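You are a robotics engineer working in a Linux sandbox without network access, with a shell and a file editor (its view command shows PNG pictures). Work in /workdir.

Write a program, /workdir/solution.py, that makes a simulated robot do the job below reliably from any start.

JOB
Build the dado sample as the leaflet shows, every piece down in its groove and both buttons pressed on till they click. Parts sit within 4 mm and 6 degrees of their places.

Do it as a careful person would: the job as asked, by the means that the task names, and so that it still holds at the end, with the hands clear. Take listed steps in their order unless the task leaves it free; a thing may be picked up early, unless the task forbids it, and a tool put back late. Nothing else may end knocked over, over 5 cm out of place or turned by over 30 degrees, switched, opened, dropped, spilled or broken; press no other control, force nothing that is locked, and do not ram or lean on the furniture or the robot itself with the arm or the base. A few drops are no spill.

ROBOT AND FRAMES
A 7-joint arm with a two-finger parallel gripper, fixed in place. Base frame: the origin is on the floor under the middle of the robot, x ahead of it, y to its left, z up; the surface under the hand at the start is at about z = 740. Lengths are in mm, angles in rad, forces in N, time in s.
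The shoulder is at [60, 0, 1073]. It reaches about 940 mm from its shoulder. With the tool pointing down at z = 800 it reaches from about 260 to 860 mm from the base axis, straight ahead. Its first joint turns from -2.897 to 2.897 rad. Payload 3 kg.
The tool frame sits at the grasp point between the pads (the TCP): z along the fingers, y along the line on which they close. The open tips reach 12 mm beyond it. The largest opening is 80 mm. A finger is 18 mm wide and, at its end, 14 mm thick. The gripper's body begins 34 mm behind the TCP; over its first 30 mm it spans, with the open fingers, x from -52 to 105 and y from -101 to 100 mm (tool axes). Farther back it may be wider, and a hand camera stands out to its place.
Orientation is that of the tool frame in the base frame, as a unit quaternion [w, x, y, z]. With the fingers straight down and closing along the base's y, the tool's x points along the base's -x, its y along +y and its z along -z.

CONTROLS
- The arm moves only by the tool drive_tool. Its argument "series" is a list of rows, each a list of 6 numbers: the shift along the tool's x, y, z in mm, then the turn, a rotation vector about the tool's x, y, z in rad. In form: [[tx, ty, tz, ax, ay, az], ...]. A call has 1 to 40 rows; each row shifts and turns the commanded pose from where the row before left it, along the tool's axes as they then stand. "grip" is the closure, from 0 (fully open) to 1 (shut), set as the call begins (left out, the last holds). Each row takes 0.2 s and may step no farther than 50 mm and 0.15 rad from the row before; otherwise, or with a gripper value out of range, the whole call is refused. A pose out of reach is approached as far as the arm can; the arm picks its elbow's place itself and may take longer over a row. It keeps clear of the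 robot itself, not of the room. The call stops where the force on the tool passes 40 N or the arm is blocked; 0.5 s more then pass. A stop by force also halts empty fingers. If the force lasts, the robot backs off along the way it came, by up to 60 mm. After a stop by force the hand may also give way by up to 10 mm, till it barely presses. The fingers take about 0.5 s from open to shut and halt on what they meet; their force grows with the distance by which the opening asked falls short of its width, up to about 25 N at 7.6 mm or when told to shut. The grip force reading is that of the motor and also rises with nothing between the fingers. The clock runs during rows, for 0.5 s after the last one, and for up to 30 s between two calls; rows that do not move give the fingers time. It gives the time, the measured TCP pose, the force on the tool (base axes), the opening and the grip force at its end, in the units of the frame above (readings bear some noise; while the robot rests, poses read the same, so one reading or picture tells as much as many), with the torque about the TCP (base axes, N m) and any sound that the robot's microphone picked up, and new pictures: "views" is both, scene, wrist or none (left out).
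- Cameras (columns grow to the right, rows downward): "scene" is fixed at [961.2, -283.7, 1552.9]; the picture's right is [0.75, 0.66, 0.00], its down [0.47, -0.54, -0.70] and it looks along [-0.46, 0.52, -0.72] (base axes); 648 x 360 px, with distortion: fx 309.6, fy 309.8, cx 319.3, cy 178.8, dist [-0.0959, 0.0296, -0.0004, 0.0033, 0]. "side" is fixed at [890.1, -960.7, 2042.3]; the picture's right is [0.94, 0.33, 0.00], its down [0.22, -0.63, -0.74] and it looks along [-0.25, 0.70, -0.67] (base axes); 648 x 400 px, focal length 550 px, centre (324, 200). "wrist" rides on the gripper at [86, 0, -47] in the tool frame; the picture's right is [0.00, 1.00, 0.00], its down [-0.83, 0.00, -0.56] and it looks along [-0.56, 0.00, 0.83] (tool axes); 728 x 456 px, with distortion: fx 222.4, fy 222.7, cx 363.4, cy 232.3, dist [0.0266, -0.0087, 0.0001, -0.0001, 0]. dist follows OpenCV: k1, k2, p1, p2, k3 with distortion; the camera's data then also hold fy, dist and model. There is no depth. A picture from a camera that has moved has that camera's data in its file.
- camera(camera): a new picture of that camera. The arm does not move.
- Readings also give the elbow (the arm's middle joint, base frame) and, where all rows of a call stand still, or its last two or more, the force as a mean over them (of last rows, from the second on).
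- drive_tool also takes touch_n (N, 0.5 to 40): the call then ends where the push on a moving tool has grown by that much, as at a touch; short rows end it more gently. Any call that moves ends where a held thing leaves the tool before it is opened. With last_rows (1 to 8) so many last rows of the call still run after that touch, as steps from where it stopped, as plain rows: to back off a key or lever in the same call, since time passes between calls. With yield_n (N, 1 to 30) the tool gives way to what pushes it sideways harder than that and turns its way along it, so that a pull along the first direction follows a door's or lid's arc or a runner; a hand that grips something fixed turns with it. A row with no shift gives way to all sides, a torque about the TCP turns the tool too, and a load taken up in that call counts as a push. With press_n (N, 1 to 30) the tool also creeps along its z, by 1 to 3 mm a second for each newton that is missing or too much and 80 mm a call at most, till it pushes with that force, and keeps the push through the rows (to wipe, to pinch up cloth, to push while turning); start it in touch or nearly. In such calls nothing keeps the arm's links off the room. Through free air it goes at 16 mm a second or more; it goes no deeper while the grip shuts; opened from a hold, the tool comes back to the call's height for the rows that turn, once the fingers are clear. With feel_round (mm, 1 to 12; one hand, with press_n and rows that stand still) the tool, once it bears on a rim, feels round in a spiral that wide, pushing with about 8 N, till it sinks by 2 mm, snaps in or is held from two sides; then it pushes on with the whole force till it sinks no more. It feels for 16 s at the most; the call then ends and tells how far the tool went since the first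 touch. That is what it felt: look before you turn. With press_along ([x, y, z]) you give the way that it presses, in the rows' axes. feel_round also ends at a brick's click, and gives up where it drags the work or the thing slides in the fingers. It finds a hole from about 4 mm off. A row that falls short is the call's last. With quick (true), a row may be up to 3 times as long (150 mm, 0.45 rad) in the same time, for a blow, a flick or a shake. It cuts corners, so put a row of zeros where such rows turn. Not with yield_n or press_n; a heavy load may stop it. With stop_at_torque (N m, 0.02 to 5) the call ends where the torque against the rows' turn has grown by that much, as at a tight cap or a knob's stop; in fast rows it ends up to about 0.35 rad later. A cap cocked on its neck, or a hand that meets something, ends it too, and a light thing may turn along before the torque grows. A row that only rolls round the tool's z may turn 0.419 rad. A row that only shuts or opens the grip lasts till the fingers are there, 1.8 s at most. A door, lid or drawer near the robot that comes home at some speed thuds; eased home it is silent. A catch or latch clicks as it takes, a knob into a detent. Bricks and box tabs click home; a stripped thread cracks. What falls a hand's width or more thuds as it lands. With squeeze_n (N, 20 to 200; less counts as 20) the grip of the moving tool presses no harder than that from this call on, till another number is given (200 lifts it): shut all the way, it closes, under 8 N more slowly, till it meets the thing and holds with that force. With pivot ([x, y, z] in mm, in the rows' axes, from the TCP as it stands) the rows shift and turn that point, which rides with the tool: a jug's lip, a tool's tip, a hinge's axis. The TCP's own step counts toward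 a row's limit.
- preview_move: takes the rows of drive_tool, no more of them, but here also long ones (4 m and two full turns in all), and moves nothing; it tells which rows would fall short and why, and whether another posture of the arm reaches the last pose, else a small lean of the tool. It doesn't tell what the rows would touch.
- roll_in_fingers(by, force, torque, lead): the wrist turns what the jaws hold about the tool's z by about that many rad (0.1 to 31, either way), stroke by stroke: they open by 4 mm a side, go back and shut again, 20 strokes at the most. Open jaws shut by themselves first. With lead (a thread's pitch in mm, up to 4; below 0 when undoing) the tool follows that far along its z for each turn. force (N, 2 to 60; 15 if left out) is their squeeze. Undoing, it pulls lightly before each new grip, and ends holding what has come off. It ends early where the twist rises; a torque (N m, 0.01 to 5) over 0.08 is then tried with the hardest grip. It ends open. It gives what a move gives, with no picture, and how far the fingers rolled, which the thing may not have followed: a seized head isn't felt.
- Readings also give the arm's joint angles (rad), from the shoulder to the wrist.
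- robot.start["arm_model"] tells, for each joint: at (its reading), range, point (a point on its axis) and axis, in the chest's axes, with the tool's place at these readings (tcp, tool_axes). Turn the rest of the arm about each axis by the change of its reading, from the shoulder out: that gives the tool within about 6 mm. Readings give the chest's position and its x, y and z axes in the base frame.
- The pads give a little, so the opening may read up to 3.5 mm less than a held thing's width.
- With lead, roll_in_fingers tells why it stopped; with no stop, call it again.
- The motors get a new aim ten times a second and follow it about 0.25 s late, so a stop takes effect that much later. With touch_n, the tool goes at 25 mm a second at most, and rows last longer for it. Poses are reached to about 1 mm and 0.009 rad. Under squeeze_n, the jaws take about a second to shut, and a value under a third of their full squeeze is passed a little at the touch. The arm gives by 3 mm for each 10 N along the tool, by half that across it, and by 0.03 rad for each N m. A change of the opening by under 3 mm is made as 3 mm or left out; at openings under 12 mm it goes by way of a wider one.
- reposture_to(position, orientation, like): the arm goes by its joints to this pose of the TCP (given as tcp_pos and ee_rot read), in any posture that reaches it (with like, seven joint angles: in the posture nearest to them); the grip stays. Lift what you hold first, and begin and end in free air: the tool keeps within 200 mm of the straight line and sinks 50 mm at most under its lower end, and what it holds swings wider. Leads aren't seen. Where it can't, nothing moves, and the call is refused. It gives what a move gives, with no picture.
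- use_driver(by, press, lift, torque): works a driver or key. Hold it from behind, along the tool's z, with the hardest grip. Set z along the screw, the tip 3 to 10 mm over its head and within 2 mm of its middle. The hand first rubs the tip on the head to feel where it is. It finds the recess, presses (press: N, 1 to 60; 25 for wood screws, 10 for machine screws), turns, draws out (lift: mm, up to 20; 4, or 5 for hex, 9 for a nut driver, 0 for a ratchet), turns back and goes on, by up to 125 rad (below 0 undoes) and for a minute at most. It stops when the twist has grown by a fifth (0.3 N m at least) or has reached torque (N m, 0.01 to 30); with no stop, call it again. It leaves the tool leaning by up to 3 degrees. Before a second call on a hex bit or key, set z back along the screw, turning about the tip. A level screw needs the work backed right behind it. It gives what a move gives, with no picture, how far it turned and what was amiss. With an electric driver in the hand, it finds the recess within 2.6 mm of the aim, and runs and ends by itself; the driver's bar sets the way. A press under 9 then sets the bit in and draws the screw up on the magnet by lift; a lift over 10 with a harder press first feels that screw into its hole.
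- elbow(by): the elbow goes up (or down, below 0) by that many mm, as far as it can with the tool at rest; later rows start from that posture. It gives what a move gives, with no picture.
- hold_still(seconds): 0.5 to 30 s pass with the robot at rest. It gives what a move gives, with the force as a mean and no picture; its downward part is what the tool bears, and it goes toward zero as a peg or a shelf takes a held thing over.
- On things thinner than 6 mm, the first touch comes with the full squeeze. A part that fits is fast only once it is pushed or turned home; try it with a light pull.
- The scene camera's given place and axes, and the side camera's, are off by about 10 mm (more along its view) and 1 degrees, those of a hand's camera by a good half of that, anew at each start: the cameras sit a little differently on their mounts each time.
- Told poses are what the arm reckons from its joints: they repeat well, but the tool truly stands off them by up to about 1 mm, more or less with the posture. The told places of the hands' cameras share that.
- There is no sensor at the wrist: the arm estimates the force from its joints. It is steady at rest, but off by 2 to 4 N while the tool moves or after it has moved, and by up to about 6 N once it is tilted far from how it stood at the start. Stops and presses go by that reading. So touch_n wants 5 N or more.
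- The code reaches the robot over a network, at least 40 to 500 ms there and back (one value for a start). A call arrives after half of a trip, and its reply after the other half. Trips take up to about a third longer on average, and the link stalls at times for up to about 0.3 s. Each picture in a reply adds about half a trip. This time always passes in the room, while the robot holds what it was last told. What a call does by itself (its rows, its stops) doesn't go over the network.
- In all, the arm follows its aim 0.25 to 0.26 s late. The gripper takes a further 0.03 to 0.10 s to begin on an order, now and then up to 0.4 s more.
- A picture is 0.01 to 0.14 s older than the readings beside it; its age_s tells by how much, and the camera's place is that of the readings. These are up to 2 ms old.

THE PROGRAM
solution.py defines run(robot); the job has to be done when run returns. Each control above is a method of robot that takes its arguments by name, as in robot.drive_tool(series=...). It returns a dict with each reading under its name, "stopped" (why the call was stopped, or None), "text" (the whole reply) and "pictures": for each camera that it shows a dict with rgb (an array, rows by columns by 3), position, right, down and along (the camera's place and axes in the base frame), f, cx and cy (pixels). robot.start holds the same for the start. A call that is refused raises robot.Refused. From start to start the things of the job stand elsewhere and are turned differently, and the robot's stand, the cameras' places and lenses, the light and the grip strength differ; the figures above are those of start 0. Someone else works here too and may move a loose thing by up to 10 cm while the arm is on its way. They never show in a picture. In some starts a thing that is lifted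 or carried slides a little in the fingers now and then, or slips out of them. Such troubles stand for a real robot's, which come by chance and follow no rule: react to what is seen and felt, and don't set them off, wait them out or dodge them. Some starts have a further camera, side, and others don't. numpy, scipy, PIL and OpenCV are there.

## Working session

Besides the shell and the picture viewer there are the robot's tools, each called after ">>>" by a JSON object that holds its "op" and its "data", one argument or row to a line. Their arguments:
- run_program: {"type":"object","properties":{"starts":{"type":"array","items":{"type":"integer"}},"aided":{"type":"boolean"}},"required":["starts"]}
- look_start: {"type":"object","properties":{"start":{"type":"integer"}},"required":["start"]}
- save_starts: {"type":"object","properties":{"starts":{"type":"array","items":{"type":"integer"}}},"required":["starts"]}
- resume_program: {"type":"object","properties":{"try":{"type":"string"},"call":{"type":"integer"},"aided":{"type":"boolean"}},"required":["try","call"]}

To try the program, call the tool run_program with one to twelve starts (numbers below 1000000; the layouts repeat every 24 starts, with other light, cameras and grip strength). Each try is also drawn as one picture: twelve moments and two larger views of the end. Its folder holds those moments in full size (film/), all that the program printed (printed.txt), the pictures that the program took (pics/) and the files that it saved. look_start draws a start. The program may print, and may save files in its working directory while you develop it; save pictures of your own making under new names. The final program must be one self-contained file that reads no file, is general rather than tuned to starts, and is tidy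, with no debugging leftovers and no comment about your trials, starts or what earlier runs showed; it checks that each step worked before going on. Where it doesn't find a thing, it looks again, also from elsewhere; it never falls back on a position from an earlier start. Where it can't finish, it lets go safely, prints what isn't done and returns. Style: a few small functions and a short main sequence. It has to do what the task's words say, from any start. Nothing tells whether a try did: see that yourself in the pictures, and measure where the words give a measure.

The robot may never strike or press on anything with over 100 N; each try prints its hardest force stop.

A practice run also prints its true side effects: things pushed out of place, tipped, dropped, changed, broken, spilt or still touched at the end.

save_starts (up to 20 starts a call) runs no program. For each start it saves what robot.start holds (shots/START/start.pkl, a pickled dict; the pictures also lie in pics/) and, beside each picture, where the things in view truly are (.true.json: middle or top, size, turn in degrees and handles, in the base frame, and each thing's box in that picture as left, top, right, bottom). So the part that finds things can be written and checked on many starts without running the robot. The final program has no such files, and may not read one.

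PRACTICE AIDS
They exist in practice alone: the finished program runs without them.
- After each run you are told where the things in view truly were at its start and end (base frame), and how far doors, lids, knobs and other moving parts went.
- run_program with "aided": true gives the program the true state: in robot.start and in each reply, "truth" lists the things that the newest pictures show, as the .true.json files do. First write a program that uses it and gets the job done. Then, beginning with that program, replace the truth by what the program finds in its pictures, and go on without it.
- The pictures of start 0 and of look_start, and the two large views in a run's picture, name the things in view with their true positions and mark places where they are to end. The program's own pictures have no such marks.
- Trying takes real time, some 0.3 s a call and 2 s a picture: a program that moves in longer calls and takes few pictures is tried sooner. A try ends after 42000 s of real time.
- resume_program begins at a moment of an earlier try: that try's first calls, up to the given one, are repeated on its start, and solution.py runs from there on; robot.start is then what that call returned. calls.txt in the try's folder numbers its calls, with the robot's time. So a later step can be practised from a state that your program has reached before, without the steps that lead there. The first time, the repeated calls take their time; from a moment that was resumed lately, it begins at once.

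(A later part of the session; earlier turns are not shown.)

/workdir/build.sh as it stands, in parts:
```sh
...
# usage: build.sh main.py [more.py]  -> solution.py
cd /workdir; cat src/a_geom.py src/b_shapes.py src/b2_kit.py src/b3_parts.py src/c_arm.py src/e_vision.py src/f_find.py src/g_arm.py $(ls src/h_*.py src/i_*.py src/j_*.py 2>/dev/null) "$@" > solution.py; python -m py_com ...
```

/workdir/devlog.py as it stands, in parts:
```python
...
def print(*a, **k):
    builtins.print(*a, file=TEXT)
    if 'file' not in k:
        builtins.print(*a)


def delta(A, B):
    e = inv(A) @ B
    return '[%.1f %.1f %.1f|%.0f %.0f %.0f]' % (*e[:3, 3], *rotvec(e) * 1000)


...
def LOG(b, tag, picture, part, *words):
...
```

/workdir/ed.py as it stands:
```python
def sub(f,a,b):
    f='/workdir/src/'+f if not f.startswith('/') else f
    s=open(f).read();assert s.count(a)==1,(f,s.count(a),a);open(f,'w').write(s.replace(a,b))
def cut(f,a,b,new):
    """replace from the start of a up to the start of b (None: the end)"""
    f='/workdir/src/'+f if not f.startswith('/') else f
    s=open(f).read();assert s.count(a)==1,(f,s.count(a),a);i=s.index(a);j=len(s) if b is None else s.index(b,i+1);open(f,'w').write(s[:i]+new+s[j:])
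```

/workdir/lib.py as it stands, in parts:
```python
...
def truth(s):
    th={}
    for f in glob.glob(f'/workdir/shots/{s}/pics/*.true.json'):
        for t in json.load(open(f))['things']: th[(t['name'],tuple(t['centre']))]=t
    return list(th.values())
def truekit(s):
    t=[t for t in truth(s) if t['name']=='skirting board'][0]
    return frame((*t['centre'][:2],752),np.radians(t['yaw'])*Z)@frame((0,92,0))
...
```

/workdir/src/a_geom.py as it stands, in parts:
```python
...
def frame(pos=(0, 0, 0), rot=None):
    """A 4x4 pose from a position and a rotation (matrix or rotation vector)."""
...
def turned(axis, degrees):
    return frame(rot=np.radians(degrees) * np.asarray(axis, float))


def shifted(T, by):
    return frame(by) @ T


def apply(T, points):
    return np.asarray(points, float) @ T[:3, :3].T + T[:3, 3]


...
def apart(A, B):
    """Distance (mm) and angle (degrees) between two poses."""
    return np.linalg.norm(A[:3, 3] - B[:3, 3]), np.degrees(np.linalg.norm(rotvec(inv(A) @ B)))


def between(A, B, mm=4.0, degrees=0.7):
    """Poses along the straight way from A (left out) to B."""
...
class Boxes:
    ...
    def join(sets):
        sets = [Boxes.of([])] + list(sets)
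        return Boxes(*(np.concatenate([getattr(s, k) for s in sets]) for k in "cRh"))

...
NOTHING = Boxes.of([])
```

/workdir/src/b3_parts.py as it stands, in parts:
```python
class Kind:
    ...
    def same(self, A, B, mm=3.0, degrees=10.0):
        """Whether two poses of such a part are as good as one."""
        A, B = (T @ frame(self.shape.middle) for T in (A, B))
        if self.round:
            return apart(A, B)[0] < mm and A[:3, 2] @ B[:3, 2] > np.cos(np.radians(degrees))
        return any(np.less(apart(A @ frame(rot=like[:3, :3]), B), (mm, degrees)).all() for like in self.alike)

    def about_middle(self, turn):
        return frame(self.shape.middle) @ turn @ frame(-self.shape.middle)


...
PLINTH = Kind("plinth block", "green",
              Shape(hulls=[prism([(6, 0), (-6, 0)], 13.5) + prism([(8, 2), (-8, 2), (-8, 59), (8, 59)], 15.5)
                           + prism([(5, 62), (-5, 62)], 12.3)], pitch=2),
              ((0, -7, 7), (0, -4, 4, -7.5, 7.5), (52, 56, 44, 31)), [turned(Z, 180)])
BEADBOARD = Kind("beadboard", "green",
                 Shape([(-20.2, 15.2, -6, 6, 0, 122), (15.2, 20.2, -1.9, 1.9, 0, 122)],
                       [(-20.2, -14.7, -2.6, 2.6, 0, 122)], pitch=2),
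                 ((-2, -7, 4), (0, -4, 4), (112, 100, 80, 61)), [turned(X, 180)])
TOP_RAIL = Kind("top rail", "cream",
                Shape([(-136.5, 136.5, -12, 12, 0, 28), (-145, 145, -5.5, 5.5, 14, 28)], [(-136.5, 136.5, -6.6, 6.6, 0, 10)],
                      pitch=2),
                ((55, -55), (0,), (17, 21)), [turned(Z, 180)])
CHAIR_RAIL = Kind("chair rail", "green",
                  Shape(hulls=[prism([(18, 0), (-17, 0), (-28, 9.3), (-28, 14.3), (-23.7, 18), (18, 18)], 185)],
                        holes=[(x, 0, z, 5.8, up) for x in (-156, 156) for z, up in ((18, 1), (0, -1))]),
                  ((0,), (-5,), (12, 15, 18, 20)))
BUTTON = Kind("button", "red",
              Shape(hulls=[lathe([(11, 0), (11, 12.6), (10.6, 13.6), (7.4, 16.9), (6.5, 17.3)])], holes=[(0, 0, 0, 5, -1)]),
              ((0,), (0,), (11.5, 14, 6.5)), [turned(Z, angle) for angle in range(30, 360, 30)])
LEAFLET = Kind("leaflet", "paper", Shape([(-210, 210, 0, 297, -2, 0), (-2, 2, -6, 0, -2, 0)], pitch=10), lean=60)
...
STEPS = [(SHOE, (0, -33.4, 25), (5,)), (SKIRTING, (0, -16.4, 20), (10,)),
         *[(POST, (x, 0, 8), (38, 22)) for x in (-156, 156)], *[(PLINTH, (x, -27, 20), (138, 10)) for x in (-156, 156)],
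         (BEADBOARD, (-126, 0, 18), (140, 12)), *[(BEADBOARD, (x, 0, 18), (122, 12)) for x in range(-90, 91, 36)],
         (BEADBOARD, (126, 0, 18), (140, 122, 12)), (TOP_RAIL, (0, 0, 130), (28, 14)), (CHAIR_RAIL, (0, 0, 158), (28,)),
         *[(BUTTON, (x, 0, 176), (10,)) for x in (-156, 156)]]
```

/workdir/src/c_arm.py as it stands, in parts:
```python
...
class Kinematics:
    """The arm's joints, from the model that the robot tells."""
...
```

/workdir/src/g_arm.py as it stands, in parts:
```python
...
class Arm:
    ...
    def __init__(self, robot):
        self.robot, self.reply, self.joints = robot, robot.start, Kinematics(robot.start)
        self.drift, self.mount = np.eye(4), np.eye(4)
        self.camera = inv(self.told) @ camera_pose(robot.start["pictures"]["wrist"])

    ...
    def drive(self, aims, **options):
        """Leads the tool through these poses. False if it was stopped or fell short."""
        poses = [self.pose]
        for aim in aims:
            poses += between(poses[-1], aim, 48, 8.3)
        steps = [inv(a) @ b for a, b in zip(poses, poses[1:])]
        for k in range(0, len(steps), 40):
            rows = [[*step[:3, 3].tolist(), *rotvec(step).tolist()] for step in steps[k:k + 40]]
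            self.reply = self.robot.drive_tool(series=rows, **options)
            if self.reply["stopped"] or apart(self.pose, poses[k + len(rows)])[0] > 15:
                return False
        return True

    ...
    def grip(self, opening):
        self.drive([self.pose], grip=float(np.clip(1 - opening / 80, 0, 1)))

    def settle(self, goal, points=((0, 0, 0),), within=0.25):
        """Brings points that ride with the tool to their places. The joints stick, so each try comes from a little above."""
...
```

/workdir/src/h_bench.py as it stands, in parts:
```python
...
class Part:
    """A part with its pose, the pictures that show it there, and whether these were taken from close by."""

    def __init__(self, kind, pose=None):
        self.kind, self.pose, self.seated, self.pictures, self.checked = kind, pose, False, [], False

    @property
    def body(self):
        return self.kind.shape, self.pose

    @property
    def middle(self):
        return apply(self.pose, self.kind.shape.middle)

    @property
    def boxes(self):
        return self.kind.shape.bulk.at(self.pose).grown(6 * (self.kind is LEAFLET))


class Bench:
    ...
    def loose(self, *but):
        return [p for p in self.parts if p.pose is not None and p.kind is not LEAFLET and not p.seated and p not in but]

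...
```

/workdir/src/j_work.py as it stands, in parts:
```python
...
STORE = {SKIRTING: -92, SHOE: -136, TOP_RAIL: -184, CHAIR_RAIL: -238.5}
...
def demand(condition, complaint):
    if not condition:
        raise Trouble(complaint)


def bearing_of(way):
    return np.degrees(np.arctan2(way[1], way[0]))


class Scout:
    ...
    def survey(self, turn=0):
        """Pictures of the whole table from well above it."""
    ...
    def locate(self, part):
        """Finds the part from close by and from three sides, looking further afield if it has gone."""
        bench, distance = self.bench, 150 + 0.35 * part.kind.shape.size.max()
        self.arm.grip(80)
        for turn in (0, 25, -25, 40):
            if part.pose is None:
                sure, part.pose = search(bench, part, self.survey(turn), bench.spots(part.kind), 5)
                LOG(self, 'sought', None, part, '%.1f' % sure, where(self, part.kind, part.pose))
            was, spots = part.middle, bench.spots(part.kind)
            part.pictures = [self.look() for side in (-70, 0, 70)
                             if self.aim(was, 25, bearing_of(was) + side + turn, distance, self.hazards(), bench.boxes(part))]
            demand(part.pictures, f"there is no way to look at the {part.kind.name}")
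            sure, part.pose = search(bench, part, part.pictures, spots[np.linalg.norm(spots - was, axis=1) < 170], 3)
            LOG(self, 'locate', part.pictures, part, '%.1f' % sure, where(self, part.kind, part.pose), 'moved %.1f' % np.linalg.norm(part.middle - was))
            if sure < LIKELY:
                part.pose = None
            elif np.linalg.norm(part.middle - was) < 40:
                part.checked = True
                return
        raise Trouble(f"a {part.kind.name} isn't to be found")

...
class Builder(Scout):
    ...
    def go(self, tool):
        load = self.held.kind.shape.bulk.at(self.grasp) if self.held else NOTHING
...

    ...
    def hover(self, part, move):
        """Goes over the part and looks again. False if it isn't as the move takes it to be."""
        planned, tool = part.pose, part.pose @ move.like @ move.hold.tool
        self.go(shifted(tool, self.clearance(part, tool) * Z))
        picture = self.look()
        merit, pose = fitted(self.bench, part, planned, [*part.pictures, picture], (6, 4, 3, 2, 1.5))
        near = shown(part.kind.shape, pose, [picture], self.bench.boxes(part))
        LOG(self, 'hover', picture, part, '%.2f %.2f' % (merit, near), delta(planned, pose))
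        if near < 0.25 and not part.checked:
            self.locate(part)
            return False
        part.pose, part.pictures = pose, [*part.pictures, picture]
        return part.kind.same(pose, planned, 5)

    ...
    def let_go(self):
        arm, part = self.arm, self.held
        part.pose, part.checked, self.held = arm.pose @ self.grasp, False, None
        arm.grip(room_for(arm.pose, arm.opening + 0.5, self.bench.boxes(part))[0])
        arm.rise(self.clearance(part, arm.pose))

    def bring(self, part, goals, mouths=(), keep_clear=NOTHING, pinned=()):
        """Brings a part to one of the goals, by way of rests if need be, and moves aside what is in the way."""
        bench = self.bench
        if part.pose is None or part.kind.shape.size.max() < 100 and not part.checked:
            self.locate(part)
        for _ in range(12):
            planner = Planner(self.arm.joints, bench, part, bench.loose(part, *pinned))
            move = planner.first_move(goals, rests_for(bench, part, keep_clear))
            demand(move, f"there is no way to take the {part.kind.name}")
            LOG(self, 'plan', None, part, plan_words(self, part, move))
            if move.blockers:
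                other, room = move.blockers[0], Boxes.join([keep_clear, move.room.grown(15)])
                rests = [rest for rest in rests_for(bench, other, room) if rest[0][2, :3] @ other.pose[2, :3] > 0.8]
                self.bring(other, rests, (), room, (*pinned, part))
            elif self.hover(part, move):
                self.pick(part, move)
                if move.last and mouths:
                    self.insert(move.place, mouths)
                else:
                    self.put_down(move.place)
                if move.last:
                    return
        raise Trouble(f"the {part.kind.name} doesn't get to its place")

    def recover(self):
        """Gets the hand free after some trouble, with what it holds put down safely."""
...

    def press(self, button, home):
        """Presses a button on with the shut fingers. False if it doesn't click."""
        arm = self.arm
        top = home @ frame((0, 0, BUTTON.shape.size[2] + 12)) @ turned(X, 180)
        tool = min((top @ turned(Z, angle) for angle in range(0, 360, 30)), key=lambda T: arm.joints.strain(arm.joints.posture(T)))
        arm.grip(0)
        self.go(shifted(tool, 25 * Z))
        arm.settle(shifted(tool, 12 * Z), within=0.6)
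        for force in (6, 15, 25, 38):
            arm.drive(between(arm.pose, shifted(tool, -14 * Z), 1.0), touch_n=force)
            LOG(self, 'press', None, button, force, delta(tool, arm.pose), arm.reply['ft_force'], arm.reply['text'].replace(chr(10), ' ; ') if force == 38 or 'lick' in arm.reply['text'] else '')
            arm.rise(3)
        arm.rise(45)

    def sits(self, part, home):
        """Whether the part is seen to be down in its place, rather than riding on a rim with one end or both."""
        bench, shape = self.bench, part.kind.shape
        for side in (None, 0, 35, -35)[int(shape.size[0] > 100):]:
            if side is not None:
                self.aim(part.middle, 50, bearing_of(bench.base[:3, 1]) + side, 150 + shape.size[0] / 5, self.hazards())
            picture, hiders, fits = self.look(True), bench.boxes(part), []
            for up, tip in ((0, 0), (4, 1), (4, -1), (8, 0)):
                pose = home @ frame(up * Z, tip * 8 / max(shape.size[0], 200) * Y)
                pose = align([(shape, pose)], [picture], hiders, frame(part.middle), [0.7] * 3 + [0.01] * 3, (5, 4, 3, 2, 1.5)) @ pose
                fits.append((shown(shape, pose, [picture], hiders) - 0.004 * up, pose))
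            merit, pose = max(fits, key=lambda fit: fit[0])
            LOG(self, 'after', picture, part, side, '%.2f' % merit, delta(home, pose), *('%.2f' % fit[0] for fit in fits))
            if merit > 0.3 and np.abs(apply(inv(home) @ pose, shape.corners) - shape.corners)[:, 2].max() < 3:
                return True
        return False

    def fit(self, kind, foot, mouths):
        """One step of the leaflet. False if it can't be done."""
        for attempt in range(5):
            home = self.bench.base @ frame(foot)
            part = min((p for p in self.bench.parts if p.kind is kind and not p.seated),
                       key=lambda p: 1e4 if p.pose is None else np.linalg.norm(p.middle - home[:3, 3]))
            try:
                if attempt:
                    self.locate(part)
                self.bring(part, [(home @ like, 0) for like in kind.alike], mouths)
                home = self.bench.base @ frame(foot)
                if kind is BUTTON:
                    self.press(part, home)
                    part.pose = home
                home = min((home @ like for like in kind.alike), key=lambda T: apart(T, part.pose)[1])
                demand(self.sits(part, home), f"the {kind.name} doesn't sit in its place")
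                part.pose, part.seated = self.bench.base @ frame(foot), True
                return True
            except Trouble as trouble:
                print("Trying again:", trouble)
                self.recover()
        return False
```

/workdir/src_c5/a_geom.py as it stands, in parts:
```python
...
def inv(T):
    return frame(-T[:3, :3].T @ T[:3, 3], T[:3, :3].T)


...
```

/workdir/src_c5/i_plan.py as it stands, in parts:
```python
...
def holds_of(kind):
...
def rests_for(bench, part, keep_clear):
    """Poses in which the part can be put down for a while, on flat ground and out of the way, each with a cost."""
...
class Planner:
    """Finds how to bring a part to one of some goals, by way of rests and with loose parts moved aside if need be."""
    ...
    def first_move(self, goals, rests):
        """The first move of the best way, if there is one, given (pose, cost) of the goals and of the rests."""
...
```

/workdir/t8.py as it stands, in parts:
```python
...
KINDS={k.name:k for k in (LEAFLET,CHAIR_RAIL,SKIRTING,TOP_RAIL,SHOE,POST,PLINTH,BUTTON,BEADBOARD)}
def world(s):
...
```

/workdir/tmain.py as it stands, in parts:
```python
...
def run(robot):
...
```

View /workdir/runs/023_start0/film.png

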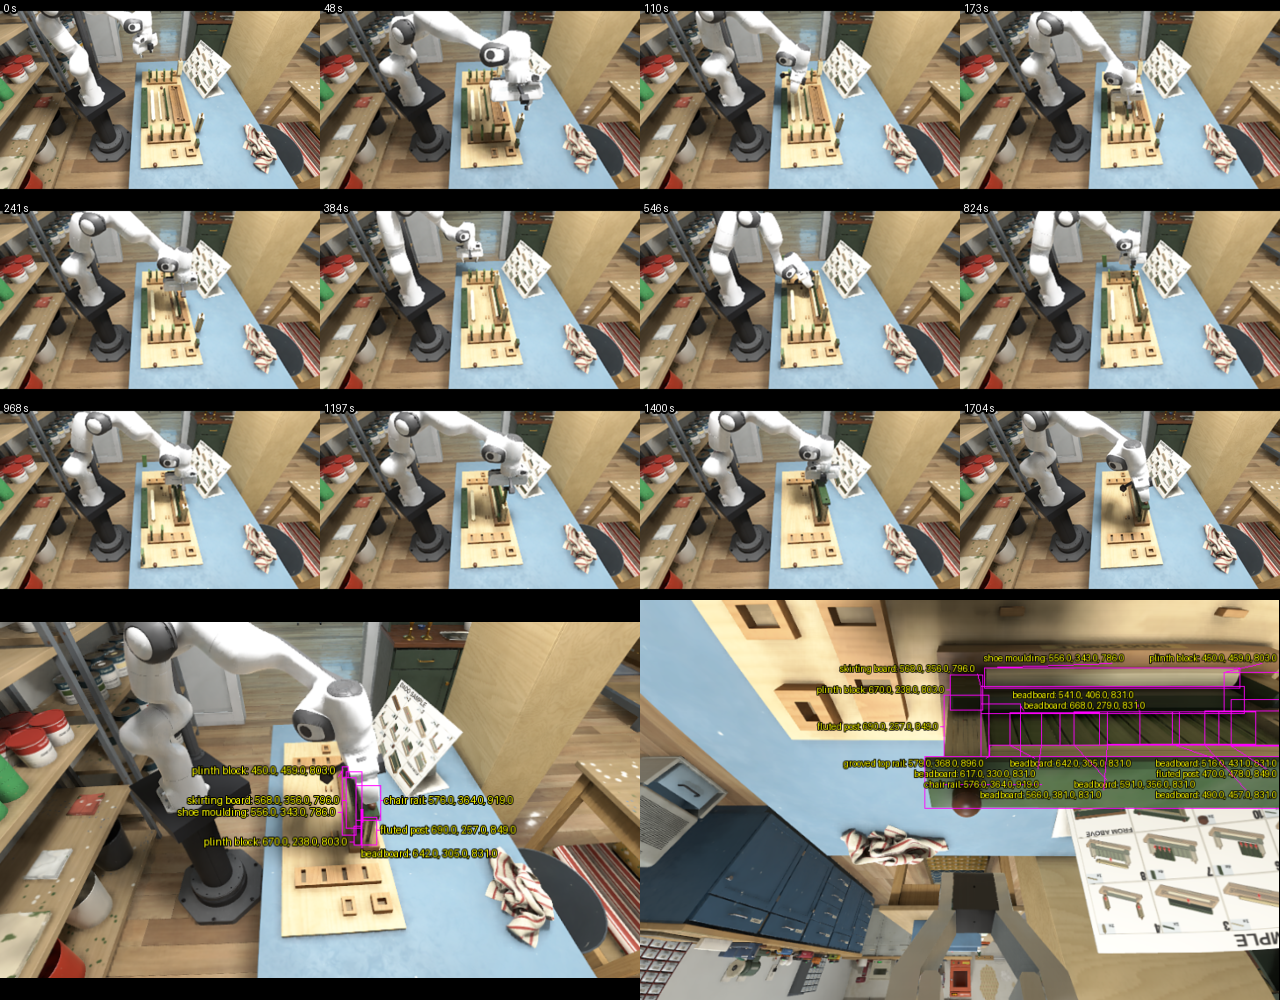

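```bash
cd /workdir
python - <<'E'
from ed import *
sub('g_arm.py','''        self.drift, self.mount = np.eye(4), np.eye(4)
''','''        self.drift, self.mount, self.clicks = np.eye(4), np.eye(4), 0
''')
sub('g_arm.py','''            if self.reply["stopped"] or apart(''','''            self.clicks += any(sound in str(self.reply.get("heard")) for sound in ("snap", "click"))
            if self.reply["stopped"] or apart(''')
sub('h_bench.py','''    """A part with its pose, the pictures that show it there, and whether these were taken from close by."""''','''    """A part with its pose, the pictures that show it there, and how often it has been found there from close by."""''')
sub('h_bench.py','kind, pose, False, [], False','kind, pose, False, [], 0')
sub('j_work.py','part.checked = True','part.checked += 1')
sub('j_work.py','arm.pose @ self.grasp, False, None','arm.pose @ self.grasp, 0, None')
sub('j_work.py','if near < 0.25 and not part.checked:','if near < 0.25 / 3 ** part.checked - 0.01:')
sub('j_work.py','''        if part.pose is None or part.kind.shape.size.max() < 100 and not part.checked:
            self.locate(part)
        for _ in range(12):
''','''        for _ in range(12):
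            if part.pose is None or part.kind in (PLINTH, CHAIR_RAIL, BUTTON) and not part.checked:
                self.locate(part)
''')
sub('b3_parts.py','''    def about_middle(''','''    def down_in(self, pose, home):
        """Whether a part in this pose is at home with all of its foot."""
        rise = (apply(pose, self.shape.corners) - home[:3, 3]) @ home[:3, 2]
        return self.same(pose, home, 4, 6) and rise.max() < self.shape.size[2] + 3

    def about_middle(''')
cut('j_work.py','    def press(self','    def sits(self','''    def press(self, button, home, clicks):
        """Presses a button on with the shut fingers, harder each time, till there has been one more click."""
        arm = self.arm
        top = home @ frame((0, 0, BUTTON.shape.size[2] + 12)) @ turned(X, 180)
        tool = min((top @ turned(Z, angle) for angle in range(0, 360, 90)), key=lambda T: apart(T, arm.pose)[1])
        arm.grip(0)
        self.go(shifted(tool, 25 * Z))
        for force in (15, 26, 40):
            if arm.clicks == clicks:
                arm.settle(shifted(tool, 10 * Z), within=0.6)
                arm.drive(between(arm.pose, shifted(tool, -29 * Z), 1.1), touch_n=force)
                LOG(self, 'press', None, button, force, delta(tool, arm.pose), arm.reply['ft_force'], arm.reply.get('heard'))
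                arm.rise(12)
        arm.rise(45)
        demand(arm.clicks > clicks, "a button doesn't click")

''')
sub('j_work.py','''merit > 0.3 and np.abs(apply(inv(home) @ pose, shape.corners) - shape.corners)[:, 2].max() < 3:''','''merit > 0.3 and part.kind.down_in(pose, home):''')
cut('j_work.py','    def fit(self',None,'''    def fit(self, kind, foot, mouths):
        """One step of the leaflet. False if it can't be done."""
        bench, clicks, part = self.bench, self.arm.clicks, None

        def home():
            return bench.base @ frame(foot)
        part = min((p for p in bench.parts if p.kind is kind and not p.seated),
                   key=lambda p: 1e4 if p.pose is None else np.linalg.norm(p.middle - home()[:3, 3]))
        for attempt in range(6):
            try:
                if attempt:
                    self.locate(part)
                if not attempt or not kind.down_in(part.pose, home() @ frame(2.5 * (kind is BUTTON) * Z)):
                    self.bring(part, [(home() @ like, 0) for like in kind.alike], mouths)
                    demand(kind is BUTTON or self.sits(part, min((home() @ like for like in kind.alike), key=lambda T: apart(T, part.pose)[1])),
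                           f"the {kind.name} doesn't sit in its place")
                if kind is BUTTON:
                    self.press(part, home(), clicks)
                part.pose, part.seated = home(), True
                return True
            except Trouble as trouble:
                print("Trying again:", trouble)
                self.recover()
        return False
''')
E
cat t8.py; cat lib.py | head -60
```

```text
from lib import *
from t7 import setup
KINDS={k.name:k for k in (LEAFLET,CHAIR_RAIL,SKIRTING,TOP_RAIL,SHOE,POST,PLINTH,BUTTON,BEADBOARD)}
def world(s):
    P,K,b=setup(s);b.parts=[]
    for n,T in pickle.load(open(f'cache/parts{s}.pkl','rb')):
        if n=='plinth block' and T[2,2]<-.9: T=T@PLINTH.flips[1]
        if n=='button' and abs(T[2,2])>.7 or n=='button' and s in (13,17):
            mid=apply(T,BUTTON.shape.middle);T=frame(mid,X*np.pi*(T[2,2]<.5))@frame(-BUTTON.shape.middle);T=shifted(T,Z*(ground(b.boxes(),mid[None])[0]+8.65-mid[2]))
        elif n=='button': continue
        b.parts.append(Part(KINDS[n],T))
    return P,K,b
def bring(J,b,p,goals,clear,pinned,out):
    for _ in range(8):
        pl=Planner(J,b,p,b.loose(p,*pinned));m=pl.first_move(goals,rests_for(b,p,clear))
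        if not m: out.append('NONE %s %s'%(p.kind.name,apply(inv(b.kit),p.middle).round()));return False
        if m.blockers:
            q=m.blockers[0];keep=Boxes.join([clear,m.room.grown(15)])
            gs=[r for r in rests_for(b,q,keep) if r[0][2,:3]@q.pose[2,:3]>.8]
            r=bring(J,b,q,gs,keep,pinned+[p],out)
            if not r: return False
            continue
        a=p.pose@m.like@m.hold.tool;c=m.place@m.hold.tool;o=b.boxes(p)
        la,lc=(np.degrees(np.arccos(-T[2,2]))*np.sign(T[2,0]+1e-3) for T in (a,c));ga,gc=(room_for(T,m.hold.width,o)[1] for T in (a,c))
        if abs(la)>20 or abs(lc)>20 or not m.last or pinned or min(ga,gc)<2 and p.kind not in (SHOE,SKIRTING): out.append('P'*len(pinned)+'%s %.0f/%.0f g%.0f/%.0f'%(p.kind.name[:3],la,lc,ga,gc)+('' if m.last and not pinned else '@%d,%d'%tuple(apply(inv(b.kit),apply(m.place,p.kind.shape.middle))[:2])))
        p.pose=m.place
        if m.last: return True
if __name__=='__main__':
  for s in map(int,sys.argv[1:]):
    P,K,b=world(s); J=Kinematics(survey(s)[0]);out=[];t0=time.time()
    for kind,g,_ in STEPS:
        goal=K@frame(g)
        if kind is BUTTON: goal=shifted(goal,4*Z)
        c=[p for p in b.loose() if p.kind is kind]
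        if not c: continue
        p=min(c,key=lambda p:np.linalg.norm(p.middle-goal[:3,3]))
        bring(J,b,p,[(goal@l,0) for l in kind.alike],NOTHING,[],out)
        p.pose,p.seated=goal,True
    print('==',s,'|'.join(out),round(time.time()-t0),flush=True)
import pickle,glob,json,time,sys,os
from mont import mont
for n in ['a_geom','b_shapes','b2_kit','b3_parts','c_arm','e_vision','f_find','g_arm','h_bench','i_plan','j_work']:
    if os.path.exists(f'/workdir/src/{n}.py'): exec(compile(open(f'/workdir/src/{n}.py').read(),f'src/{n}.py','exec'))
np.set_printoptions(suppress=True,precision=2,linewidth=200)
def load(run): return pickle.load(open(glob.glob(f'/workdir/runs/{run}/log.pkl')[0],'rb'))
def survey(s): return load(f'00[89]_start{s}')
def tcp(r):
    q=r['ee_rot']; return frame(r['tcp_pos'],Rotation.from_quat([*q[1:],q[0]]).as_matrix())
def wpics(log):
    out=[]
    for r in log:
        if 'wrist' not in r['pictures']: continue
        out.append(Picture(r['pictures']['wrist'],tcp(r),r['gripper_width']))
    return out
def truth(s):
    th={}
    for f in glob.glob(f'/workdir/shots/{s}/pics/*.true.json'):
        for t in json.load(open(f))['things']: th[(t['name'],tuple(t['centre']))]=t
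    return list(th.values())
def truekit(s):
    t=[t for t in truth(s) if t['name']=='skirting board'][0]
    return frame((*t['centre'][:2],752),np.radians(t['yaw'])*Z)@frame((0,92,0))
def overlay(p,things,box=None,s=2,hiders=None):
    x0,y0,x1,y1=box or (0,0,*p.size)
    im=cv2.resize(p.rgb[y0:y1,x0:x1,::-1],None,fx=s,fy=s,interpolation=cv2.INTER_CUBIC)
    if things:
        e=Edges(p,things,hiders or NOTHING)
        for q in p.project(e.points)[0]:
            cv2.circle(im,tuple((((q-(x0,y0)+.5)*s-.5)*16).astype(int)),10,(255,0,255),-1,cv2.LINE_AA,4)
    return im
def around(p,pt,w=60,h=None):
    h=h or w
    c=p.project(np.array([pt]))[0][0].astype(int)
    x0=int(np.clip(c[0]-w,0,p.size[0]-2*w));y0=int(np.clip(c[1]-h,0,p.size[1]-2*h))
    return (x0,y0,x0+2*w,y0+2*h)
def rect(p,T,r1,r2,s,grid=10,gamma=1):
    a=np.arange(r1[0],r1[1],1/s);b=np.arange(r2[1],r2[0],-1/s)
    A,B=np.meshgrid(a,b)
    uv=p.project(apply(T,np.stack([A,B,0*A],-1)))[0].astype(np.float32)
    im=cv2.remap(np.ascontiguousarray(p.rgb[:,:,::-1]),uv,None,cv2.INTER_CUBIC)
    im=np.clip(255*(im/255.)**gamma,0,255).astype(np.uint8)
    if grid:
      for x in np.arange(np.ceil(r1[0]/grid)*grid,r1[1],grid):
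        cv2.putText(im,'%g'%x,(int((x-r1[0])*s)-10,12),0,.4,(255,0,255))
        for y in np.arange(np.ceil(r2[0]/grid)*grid,r2[1],grid):
            cv2.circle(im,(int(round((x-r1[0])*s)),int(round((r2[1]-y)*s))),1,(255,0,255),-1)
      for y in np.arange(np.ceil(r2[0]/grid)*grid,r2[1],grid): cv2.putText(im,'%g'%y,(0,int((r2[1]-y)*s)+4),0,.4,(255,0,255))
    return im
def calibrated(s):
    f=f'/workdir/cache/cal{s}.pkl'
    log=survey(s);P=wpics(log)
    if os.path.exists(f): m,K=pickle.load(open(f,'rb'))
    else:
        K0,_=spot_board(P)
        R=[calibrate(P,K0@frame((0,d,0))) for d in (-15,0,15)]
        m,K,_=max(R,key=lambda r:r[2]); pickle.dump((m,K),open(f,'wb'))
    for p in P: p.pose=p.pose@m
    return P,m,K
exec(open('/workdir/devlog.py').read().replace('def LOG','def LOG0').replace('def print','def print0'));np.set_printoptions(precision=2)
```

```bash
cd /workdir && export OMP_NUM_THREADS=1; cat t7.py | head -30; sed -i 's/kind, pose, False, \[\], 0/kind, pose, False, [], 0/' src/h_bench.py; sed -i 's/bench, clicks, part = self.bench, self.arm.clicks, None/bench, clicks = self.bench, self.arm.clicks/' src/j_work.py; (timeout 560 python t8.py 0 1 2 3 4 5 6 7 8 9 10 11 > v/a.txt 2>&1 & timeout 560 python t8.py 12 13 14 15 16 17 18 19 20 21 22 23 > v/b.txt 2>&1; wait); cat v/a.txt v/b.txt
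```

```text
from lib import *
NAME={POST:'fluted post',PLINTH:'plinth block',SHOE:'shoe moulding',TOP_RAIL:'grooved top rail',CHAIR_RAIL:'chair rail',SKIRTING:'skirting board',BUTTON:'x',LEAFLET:'x'}
def setup(s):
    P,m,K=calibrated(s)
    b=Bench(K,P)
    b.parts=[Part(BEADBOARD,K@frame((x,y,0))) for x in(-265,265) for y in RACK_YS]
    return P,K,b
STORE={SKIRTING:(0,-92,0),SHOE:(0,-136,0),TOP_RAIL:(0,-184,0),CHAIR_RAIL:(0,-238.5,0)}
if __name__=='__main__':
  for s in map(int,sys.argv[1:]):
    P,K,b=setup(s);t0=time.time();TR=pickle.load(open(f'cache/true{s}.pkl','rb'))
    print('==',s,end=' ')
    for k in (LEAFLET,SKIRTING,CHAIR_RAIL,TOP_RAIL,SHOE,POST,POST,PLINTH,PLINTH,BUTTON,BUTTON):
        pass
        spots=b.spots(k)
        p=Part(k,K@frame(STORE[k]) if k in STORE else None);sc,p.pose=search(b,p,P,spots,5);b.parts.append(p)
        e=min([np.linalg.norm(p.middle-t['centre']) for t in truth(s) if t['name']==NAME[k]],default=-1)
        same=any(k.same(p.pose,T,6,12) for n,T in TR if n==k.name)
        print(k.name[:2],'' if same or k is LEAFLET else '~' if 0<=e<8 else apply(inv(K),p.middle).round()[:2],'%.1f'%sc,'' if abs(p.pose[2,2])>.999 and k is not BUTTON or p.pose[2,2]>.999 or k is LEAFLET else 'T%.0f'%np.degrees(np.arccos(p.pose[2,2])),end='|')
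    print(round(time.time()-t0),flush=True)
    pickle.dump([(p.kind.name,p.pose) for p in b.parts],open(f'cache/parts{s}.pkl','wb'))
== 0 Pbea 0/0 g12/12@395,-245|Pbea 0/-0 g12/12@-524,-237|pli -35/-35 g9/2|Pbea 0/-0 g12/12@-212,-53|pli 0/0 g12/12@-404,-109|pli -45/-45 g12/3 158
== 1 Pbea 0/0 g12/12@131,-213|Pbea 0/0 g12/12@395,-245|pli 0/0 g8/12@-516,-245|pli -35/-35 g12/2|Pbea 0/0 g12/12@-508,-245|Pbea 0/0 g12/12@-356,-245|Pbea 0/0 g12/12@-404,-117|pli -45/-45 g5/6|NONE chair rail [-168. -297.   -2.]|NONE button [-364.   51.    9.]|NONE button [297.  82.  -3.] 245
== 2 pos -20/-20 g12/12|Pbea 0/0 g12/12@316,-246|pli 10/10 g10/12@-515,-246|pli -35/-35 g12/2|Pbea 0/0 g12/12@-507,-246|pli -35/-35 g12/2 135
== 12 pos 45/-45 g5/12|pos 22/20 g12/12|Pbea 0/0 g12/12@20,-142|pli 0/-0 g12/12@-475,-238|pli -35/-35 g12/2|Pbea 0/0 g12/12@-211,-54|pli 35/35 g4/12@-459,-126|pli -45/-45 g11/3 149
== 13 pos 20/20 g12/12|Pbea 0/0 g12/12@163,-229|pli 70/70 g1/12@-476,-221|pli -35/-35 g12/2|Pbea 0/-0 g12/12@-460,-109|Pbea 0/-0 g12/12@-524,-237|pli -35/-35 g3/2|NONE chair rail [  12. -277.    4.]|NONE button [ 469. -139.   -2.] 170
== 14 pos 55/-35 g10/12|Pbea 0/0 g12/12@115,-222|Pbea 0/0 g12/12@-524,-198|pli -35/-35 g6/2|Pbea 10/10 g11/12@-124,-214|pli 0/0 g8/12@-396,-46|pli -35/-35 g12/2|bea 10/10 g12/12@-396,-134|but 0/0 g1/6 157
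```

```bash
cd /workdir && export OMP_NUM_THREADS=1; cat > t20.py <<'E'
from t8 import *
for s in range(24):
    P,K,b=world(s);o=[]
    for p in b.parts:
        T=inv(K)@p.pose;m=apply(T,p.kind.shape.middle);tilt=np.degrees(np.arccos(np.clip(T[2,2],-1,1)));yaw=bearing_of(T[:3,0])
        if p.kind in (BEADBOARD,LEAFLET): continue
        if p.kind in STORE and abs(m[0])<5 and abs(m[1]-STORE[p.kind])<6 and (abs(yaw)<3 or p.kind is TOP_RAIL and abs(yaw)>177) and tilt<3: continue
        o.append('%s(%d,%d,%d%s%s)'%(p.kind.name[:2],*m,' t%d'%tilt if tilt>3 else '',' y%d'%yaw if p.kind is not BUTTON else ''))
    print(s,'R(%d,%d)'%tuple(apply(inv(K),(60,0,0))[:2]),' '.join(o))
E
python t20.py
```

```text
0 R(-105,-626) po(218,81,78 y-13) po(-338,57,89 y94) pl(325,50,31 y-2) pl(-338,-185,31 y-4) bu(-183,-107,8) bu(420,-188,8)
1 R(-58,-627) ch(-168,-296,-2 y-178) po(326,-259,89 y-25) po(-410,-209,89 y79) pl(-210,-185,30 y73) pl(323,-162,31 y35) bu(-364,51,8) bu(297,81,-2)
2 R(-58,-625) po(-408,50,89 y-148) po(422,40,89 y-83) pl(396,-239,31 y-29) pl(-361,-196,31 y-178) bu(-142,-298,-2) bu(418,-200,8)
3 R(-58,-626) po(-350,-206,89 y137) po(318,30,90 y-108) pl(190,-135,30 y76) pl(-257,54,31 y81) bu(-428,9,8) bu(335,-114,8)
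4 R(-157,-727) po(-544,-72,6 t90 y136) po(186,-90,89 y126) pl(-339,-192,31 y-79) pl(211,-155,31 y-120) bu(420,-190,8) bu(-318,-246,8)
5 R(-107,-726) sh(23,-143,9 y2) po(420,-71,89 y-100) po(-318,-64,89 y-172) pl(-456,-188,21 y-61) pl(241,-301,21 y-128) bu(111,-311,0) bu(-458,-120,-1)
6 R(-108,-627) ch(-84,-278,6 t14 y174) to(-50,-174,14 y1) po(-540,-164,4 t89 y86) po(338,-182,89 y127) pl(-487,-72,-2 t89 y-117) pl(176,-249,31 y-28) bu(-201,-108,8) bu(260,-285,-2)
7 R(94,-678) to(26,-179,14 y-1) po(217,28,89 y170) po(-284,-246,89 y-36) pl(-424,-188,31 y22) pl(295,-285,20 y-16) bu(-358,-120,8) bu(377,-195,8)
8 R(-258,-728) ch(43,-245,9 y178) po(403,-118,89 y-154) po(-399,-182,89 y91) pl(-251,-259,31 y-47) pl(188,-181,31 y119) bu(188,-109,8) bu(-428,-65,8)
9 R(-191,-677) po(-455,-26,77 y-160) po(194,-297,78 y89) pl(151,109,4 t90 y140) pl(-481,-82,3 t90 y-39) bu(363,-198,8) bu(-452,-170,-3)
10 R(44,-628) ch(-62,-274,7 t18 y-5) po(-417,-14,89 y-129) po(369,-224,89 y-29) pl(-475,-119,-3 t90 y-73) pl(247,107,-3 t89 y-39) bu(-191,-105,8) bu(186,-263,8)
11 R(-158,-625) ch(-55,-262,9 y176) po(-537,-185,7 t90 y-87) po(444,47,78 y-127) pl(107,95,20 y124) pl(-383,-255,30 y-94) bu(-283,-295,-1 t179) bu(308,92,-1)
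12 R(-209,-675) po(-537,-151,5 t89 y106) po(334,-32,90 y-169) pl(207,-111,30 y20) pl(-352,-30,31 y170) bu(175,-162,8) bu(-346,-253,8)
13 R(-156,-628) ch(11,-277,3 t33 y0) po(328,63,89 y133) po(-418,-177,89 y-137) pl(449,16,20 y147) pl(-220,-232,31 y79) bu(469,-138,-1 t179) bu(-332,-33,8)
14 R(-207,-626) ch(59,-275,7 t15 y174) po(-540,-23,3 t90 y-74) po(454,-169,78 y-41) pl(-286,51,31 y-47) pl(324,-39,31 y12) bu(-447,-73,-3)
15 R(-57,-728) po(-444,-123,78 y-62) po(459,-68,78 y-101) pl(450,10,21 y-138) pl(-215,48,30 y33) bu(-197,-128,8) bu(204,-171,8)
16 R(-58,-628) po(-388,53,89 y-82) po(288,175,6 t90 y-88) pl(-347,-224,31 y134) pl(355,-44,31 y-46) bu(-408,-13,8)
17 R(-150,-709) po(551,-206,7 t89 y119) po(-398,-127,89 y-52) pl(-415,17,31 y166) pl(375,-247,31 y-131) bu(127,96,-2 t179) bu(-331,62,8)
18 R(-57,-729) po(-456,-138,78 y28) po(414,-126,89 y-87) pl(187,-108,31 y20) pl(-402,-57,30 y-115) bu(-420,-208,8) bu(384,-251,8)
19 R(-58,-676) ch(161,-270,8 t17 y6) po(-412,-172,89 y-59) po(207,-126,89 y118) pl(186,87,19 y104) pl(-374,-251,31 y22) bu(-86,-248,8) bu(136,105,-2)
20 R(45,-627) ch(37,-253,9 y177) po(136,109,77 y142) po(-374,-221,89 y178) pl(-182,-207,31 y-162) pl(346,-234,31 y40) bu(-256,-254,8) bu(252,-296,-1)
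21 R(-157,-679) to(33,-178,14 y1) po(-531,-47,3 t90 y71) po(396,-216,89 y-136) pl(-312,-234,31 y-26) pl(312,-99,31 y-95) bu(295,-261,8) bu(-249,-263,8)
22 R(-208,-677) po(90,83,77 y-17) po(-371,-252,89 y-153) pl(458,-179,20 y-149) pl(-384,-201,30 y-11) bu(-199,-124,8) bu(327,-140,8)
23 R(-107,-675) po(278,60,89 y-102) po(-400,-65,89 y-66) pl(354,-191,31 y49) pl(-317,-189,31 y14) bu(-177,-145,8) bu(214,-250,8)
```

```bash
cd /workdir && export OMP_NUM_THREADS=1; cat > t21.py <<'E'
from t8 import *
import cProfile,pstats
s=2;P,K,b=world(s); J=Kinematics(survey(s)[0])
for kind,g,_ in STEPS[:4]:
    goal=K@frame(g);p=min([p for p in b.loose() if p.kind is kind],key=lambda p:np.linalg.norm(p.middle-goal[:3,3]));p.pose,p.seated=goal,True
kind,g,_=STEPS[4];goal=K@frame(g);p=min([p for p in b.loose() if p.kind is kind],key=lambda p:np.linalg.norm(p.middle-goal[:3,3]))
def f():
    pl=Planner(J,b,p,b.loose(p));r=rests_for(b,p,NOTHING);print(len(r),len(pl.holds));return pl.first_move([(goal@l,0) for l in kind.alike],r)
cProfile.run('f()','v/p');pstats.Stats('v/p').sort_stats('cumtime').print_stats(14)
print({k.name:len(holds_of(k)) for k in KINDS.values() if k is not LEAFLET})
for s in (1,13,6,10,14,19):
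    t=[t for t in truth(s) if t['name']=='chair rail'][0];print(s,apply(inv(truekit(s)),t['centre']),t)
E
python t21.py | cut -c1-220
```

```text
288 1608
Tue Dec 29 21:10:22 2026    v/p

         14450114 function calls (14447716 primitive calls) in 43.816 seconds

   Ordered by: cumulative time
   List reduced from 177 to 14 due to restriction <14>

   ncalls  tottime  percall  cumtime  percall filename:lineno(function)
        1    0.000    0.000   43.823   43.823 {built-in method builtins.exec}
        1    0.000    0.000   43.823   43.823 <string>:1(<module>)
        1    0.002    0.002   43.823   43.823 /workdir/t21.py:7(f)
        1    0.448    0.448   42.891   42.891 src/i_plan.py:106(first_move)
     3306    0.163    0.000   23.064    0.007 src/i_plan.py:91(effort)
     3209    8.952    0.003   19.038    0.006 src/i_plan.py:57(cheapest_way)
     2678    0.094    0.000   12.515    0.005 src/c_arm.py:66(posture)
     2678    1.459    0.001   11.604    0.004 src/c_arm.py:50(solve)
     4446    0.153    0.000    7.769    0.002 src/i_plan.py:29(room_for)
    38978    3.024    0.000    6.901    0.000 src/c_arm.py:36(chain)
    28881    6.898    0.000    6.898    0.000 {method 'argmin' of 'numpy.ndarray' objects}
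    35818    2.742    0.000    6.371    0.000 src/a_geom.py:108(gap)
   343351    4.694    0.000    4.694    0.000 {method 'reduce' of 'numpy.ufunc' objects}


{'chair rail': 78, 'skirting board': 26, 'top rail': 36, 'shoe moulding': 38, 'post': 708, 'plinth block': 1608, 'button': 192, 'beadboard': 748}
1 [-167.58 -296.35   -3.  ] {'name': 'chair rail', 'centre': [216.0, 312.0, 749.0], 'size': [370.0, 46.0, 18.0], 'yaw': 136.0, 'tilt': 0, 'foot_top_z': [740.0, 758.0], 'box': [363, 193, 412, 318]}
13 [  11.31 -277.26    3.  ] {'name': 'chair rail', 'centre': [427.0, 128.0, 755.0], 'size': [370.0, 46.0, 18.0], 'yaw': -45.0, 'tilt': 32, 'foot_top_z': [735.0, 775.0], 'box': [364, 179, 425, 265]}
6 [ -84.15 -279.38    6.  ] {'name': 'chair rail', 'centre': [323.0, 230.0, 758.0], 'size': [370.0, 46.0, 18.0], 'yaw': 129.0, 'tilt': 13, 'foot_top_z': [740.0, 776.0], 'box': [253, 174, 356, 272]}
10 [ -62.93 -275.14    6.  ] {'name': 'chair rail', 'centre': [235.0, 324.0, 758.0], 'size': [370.0, 46.0, 18.0], 'yaw': -51.0, 'tilt': 17, 'foot_top_z': [737.0, 780.0], 'box': [257, 174, 302, 265]}
14 [  60.1  -275.14    7.  ] {'name': 'chair rail', 'centre': [498.0, 60.0, 759.0], 'size': [370.0, 46.0, 18.0], 'yaw': 130.0, 'tilt': 15, 'foot_top_z': [740.0, 777.0], 'box': [392, 150, 478, 226]}
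19 [ 161.22 -270.19    8.  ] {'name': 'chair rail', 'centre': [503.0, 133.0, 760.0], 'size': [370.0, 46.0, 18.0], 'yaw': -38.0, 'tilt': 17, 'foot_top_z': [737.0, 782.0], 'box': [380, 151, 420, 221]}
```

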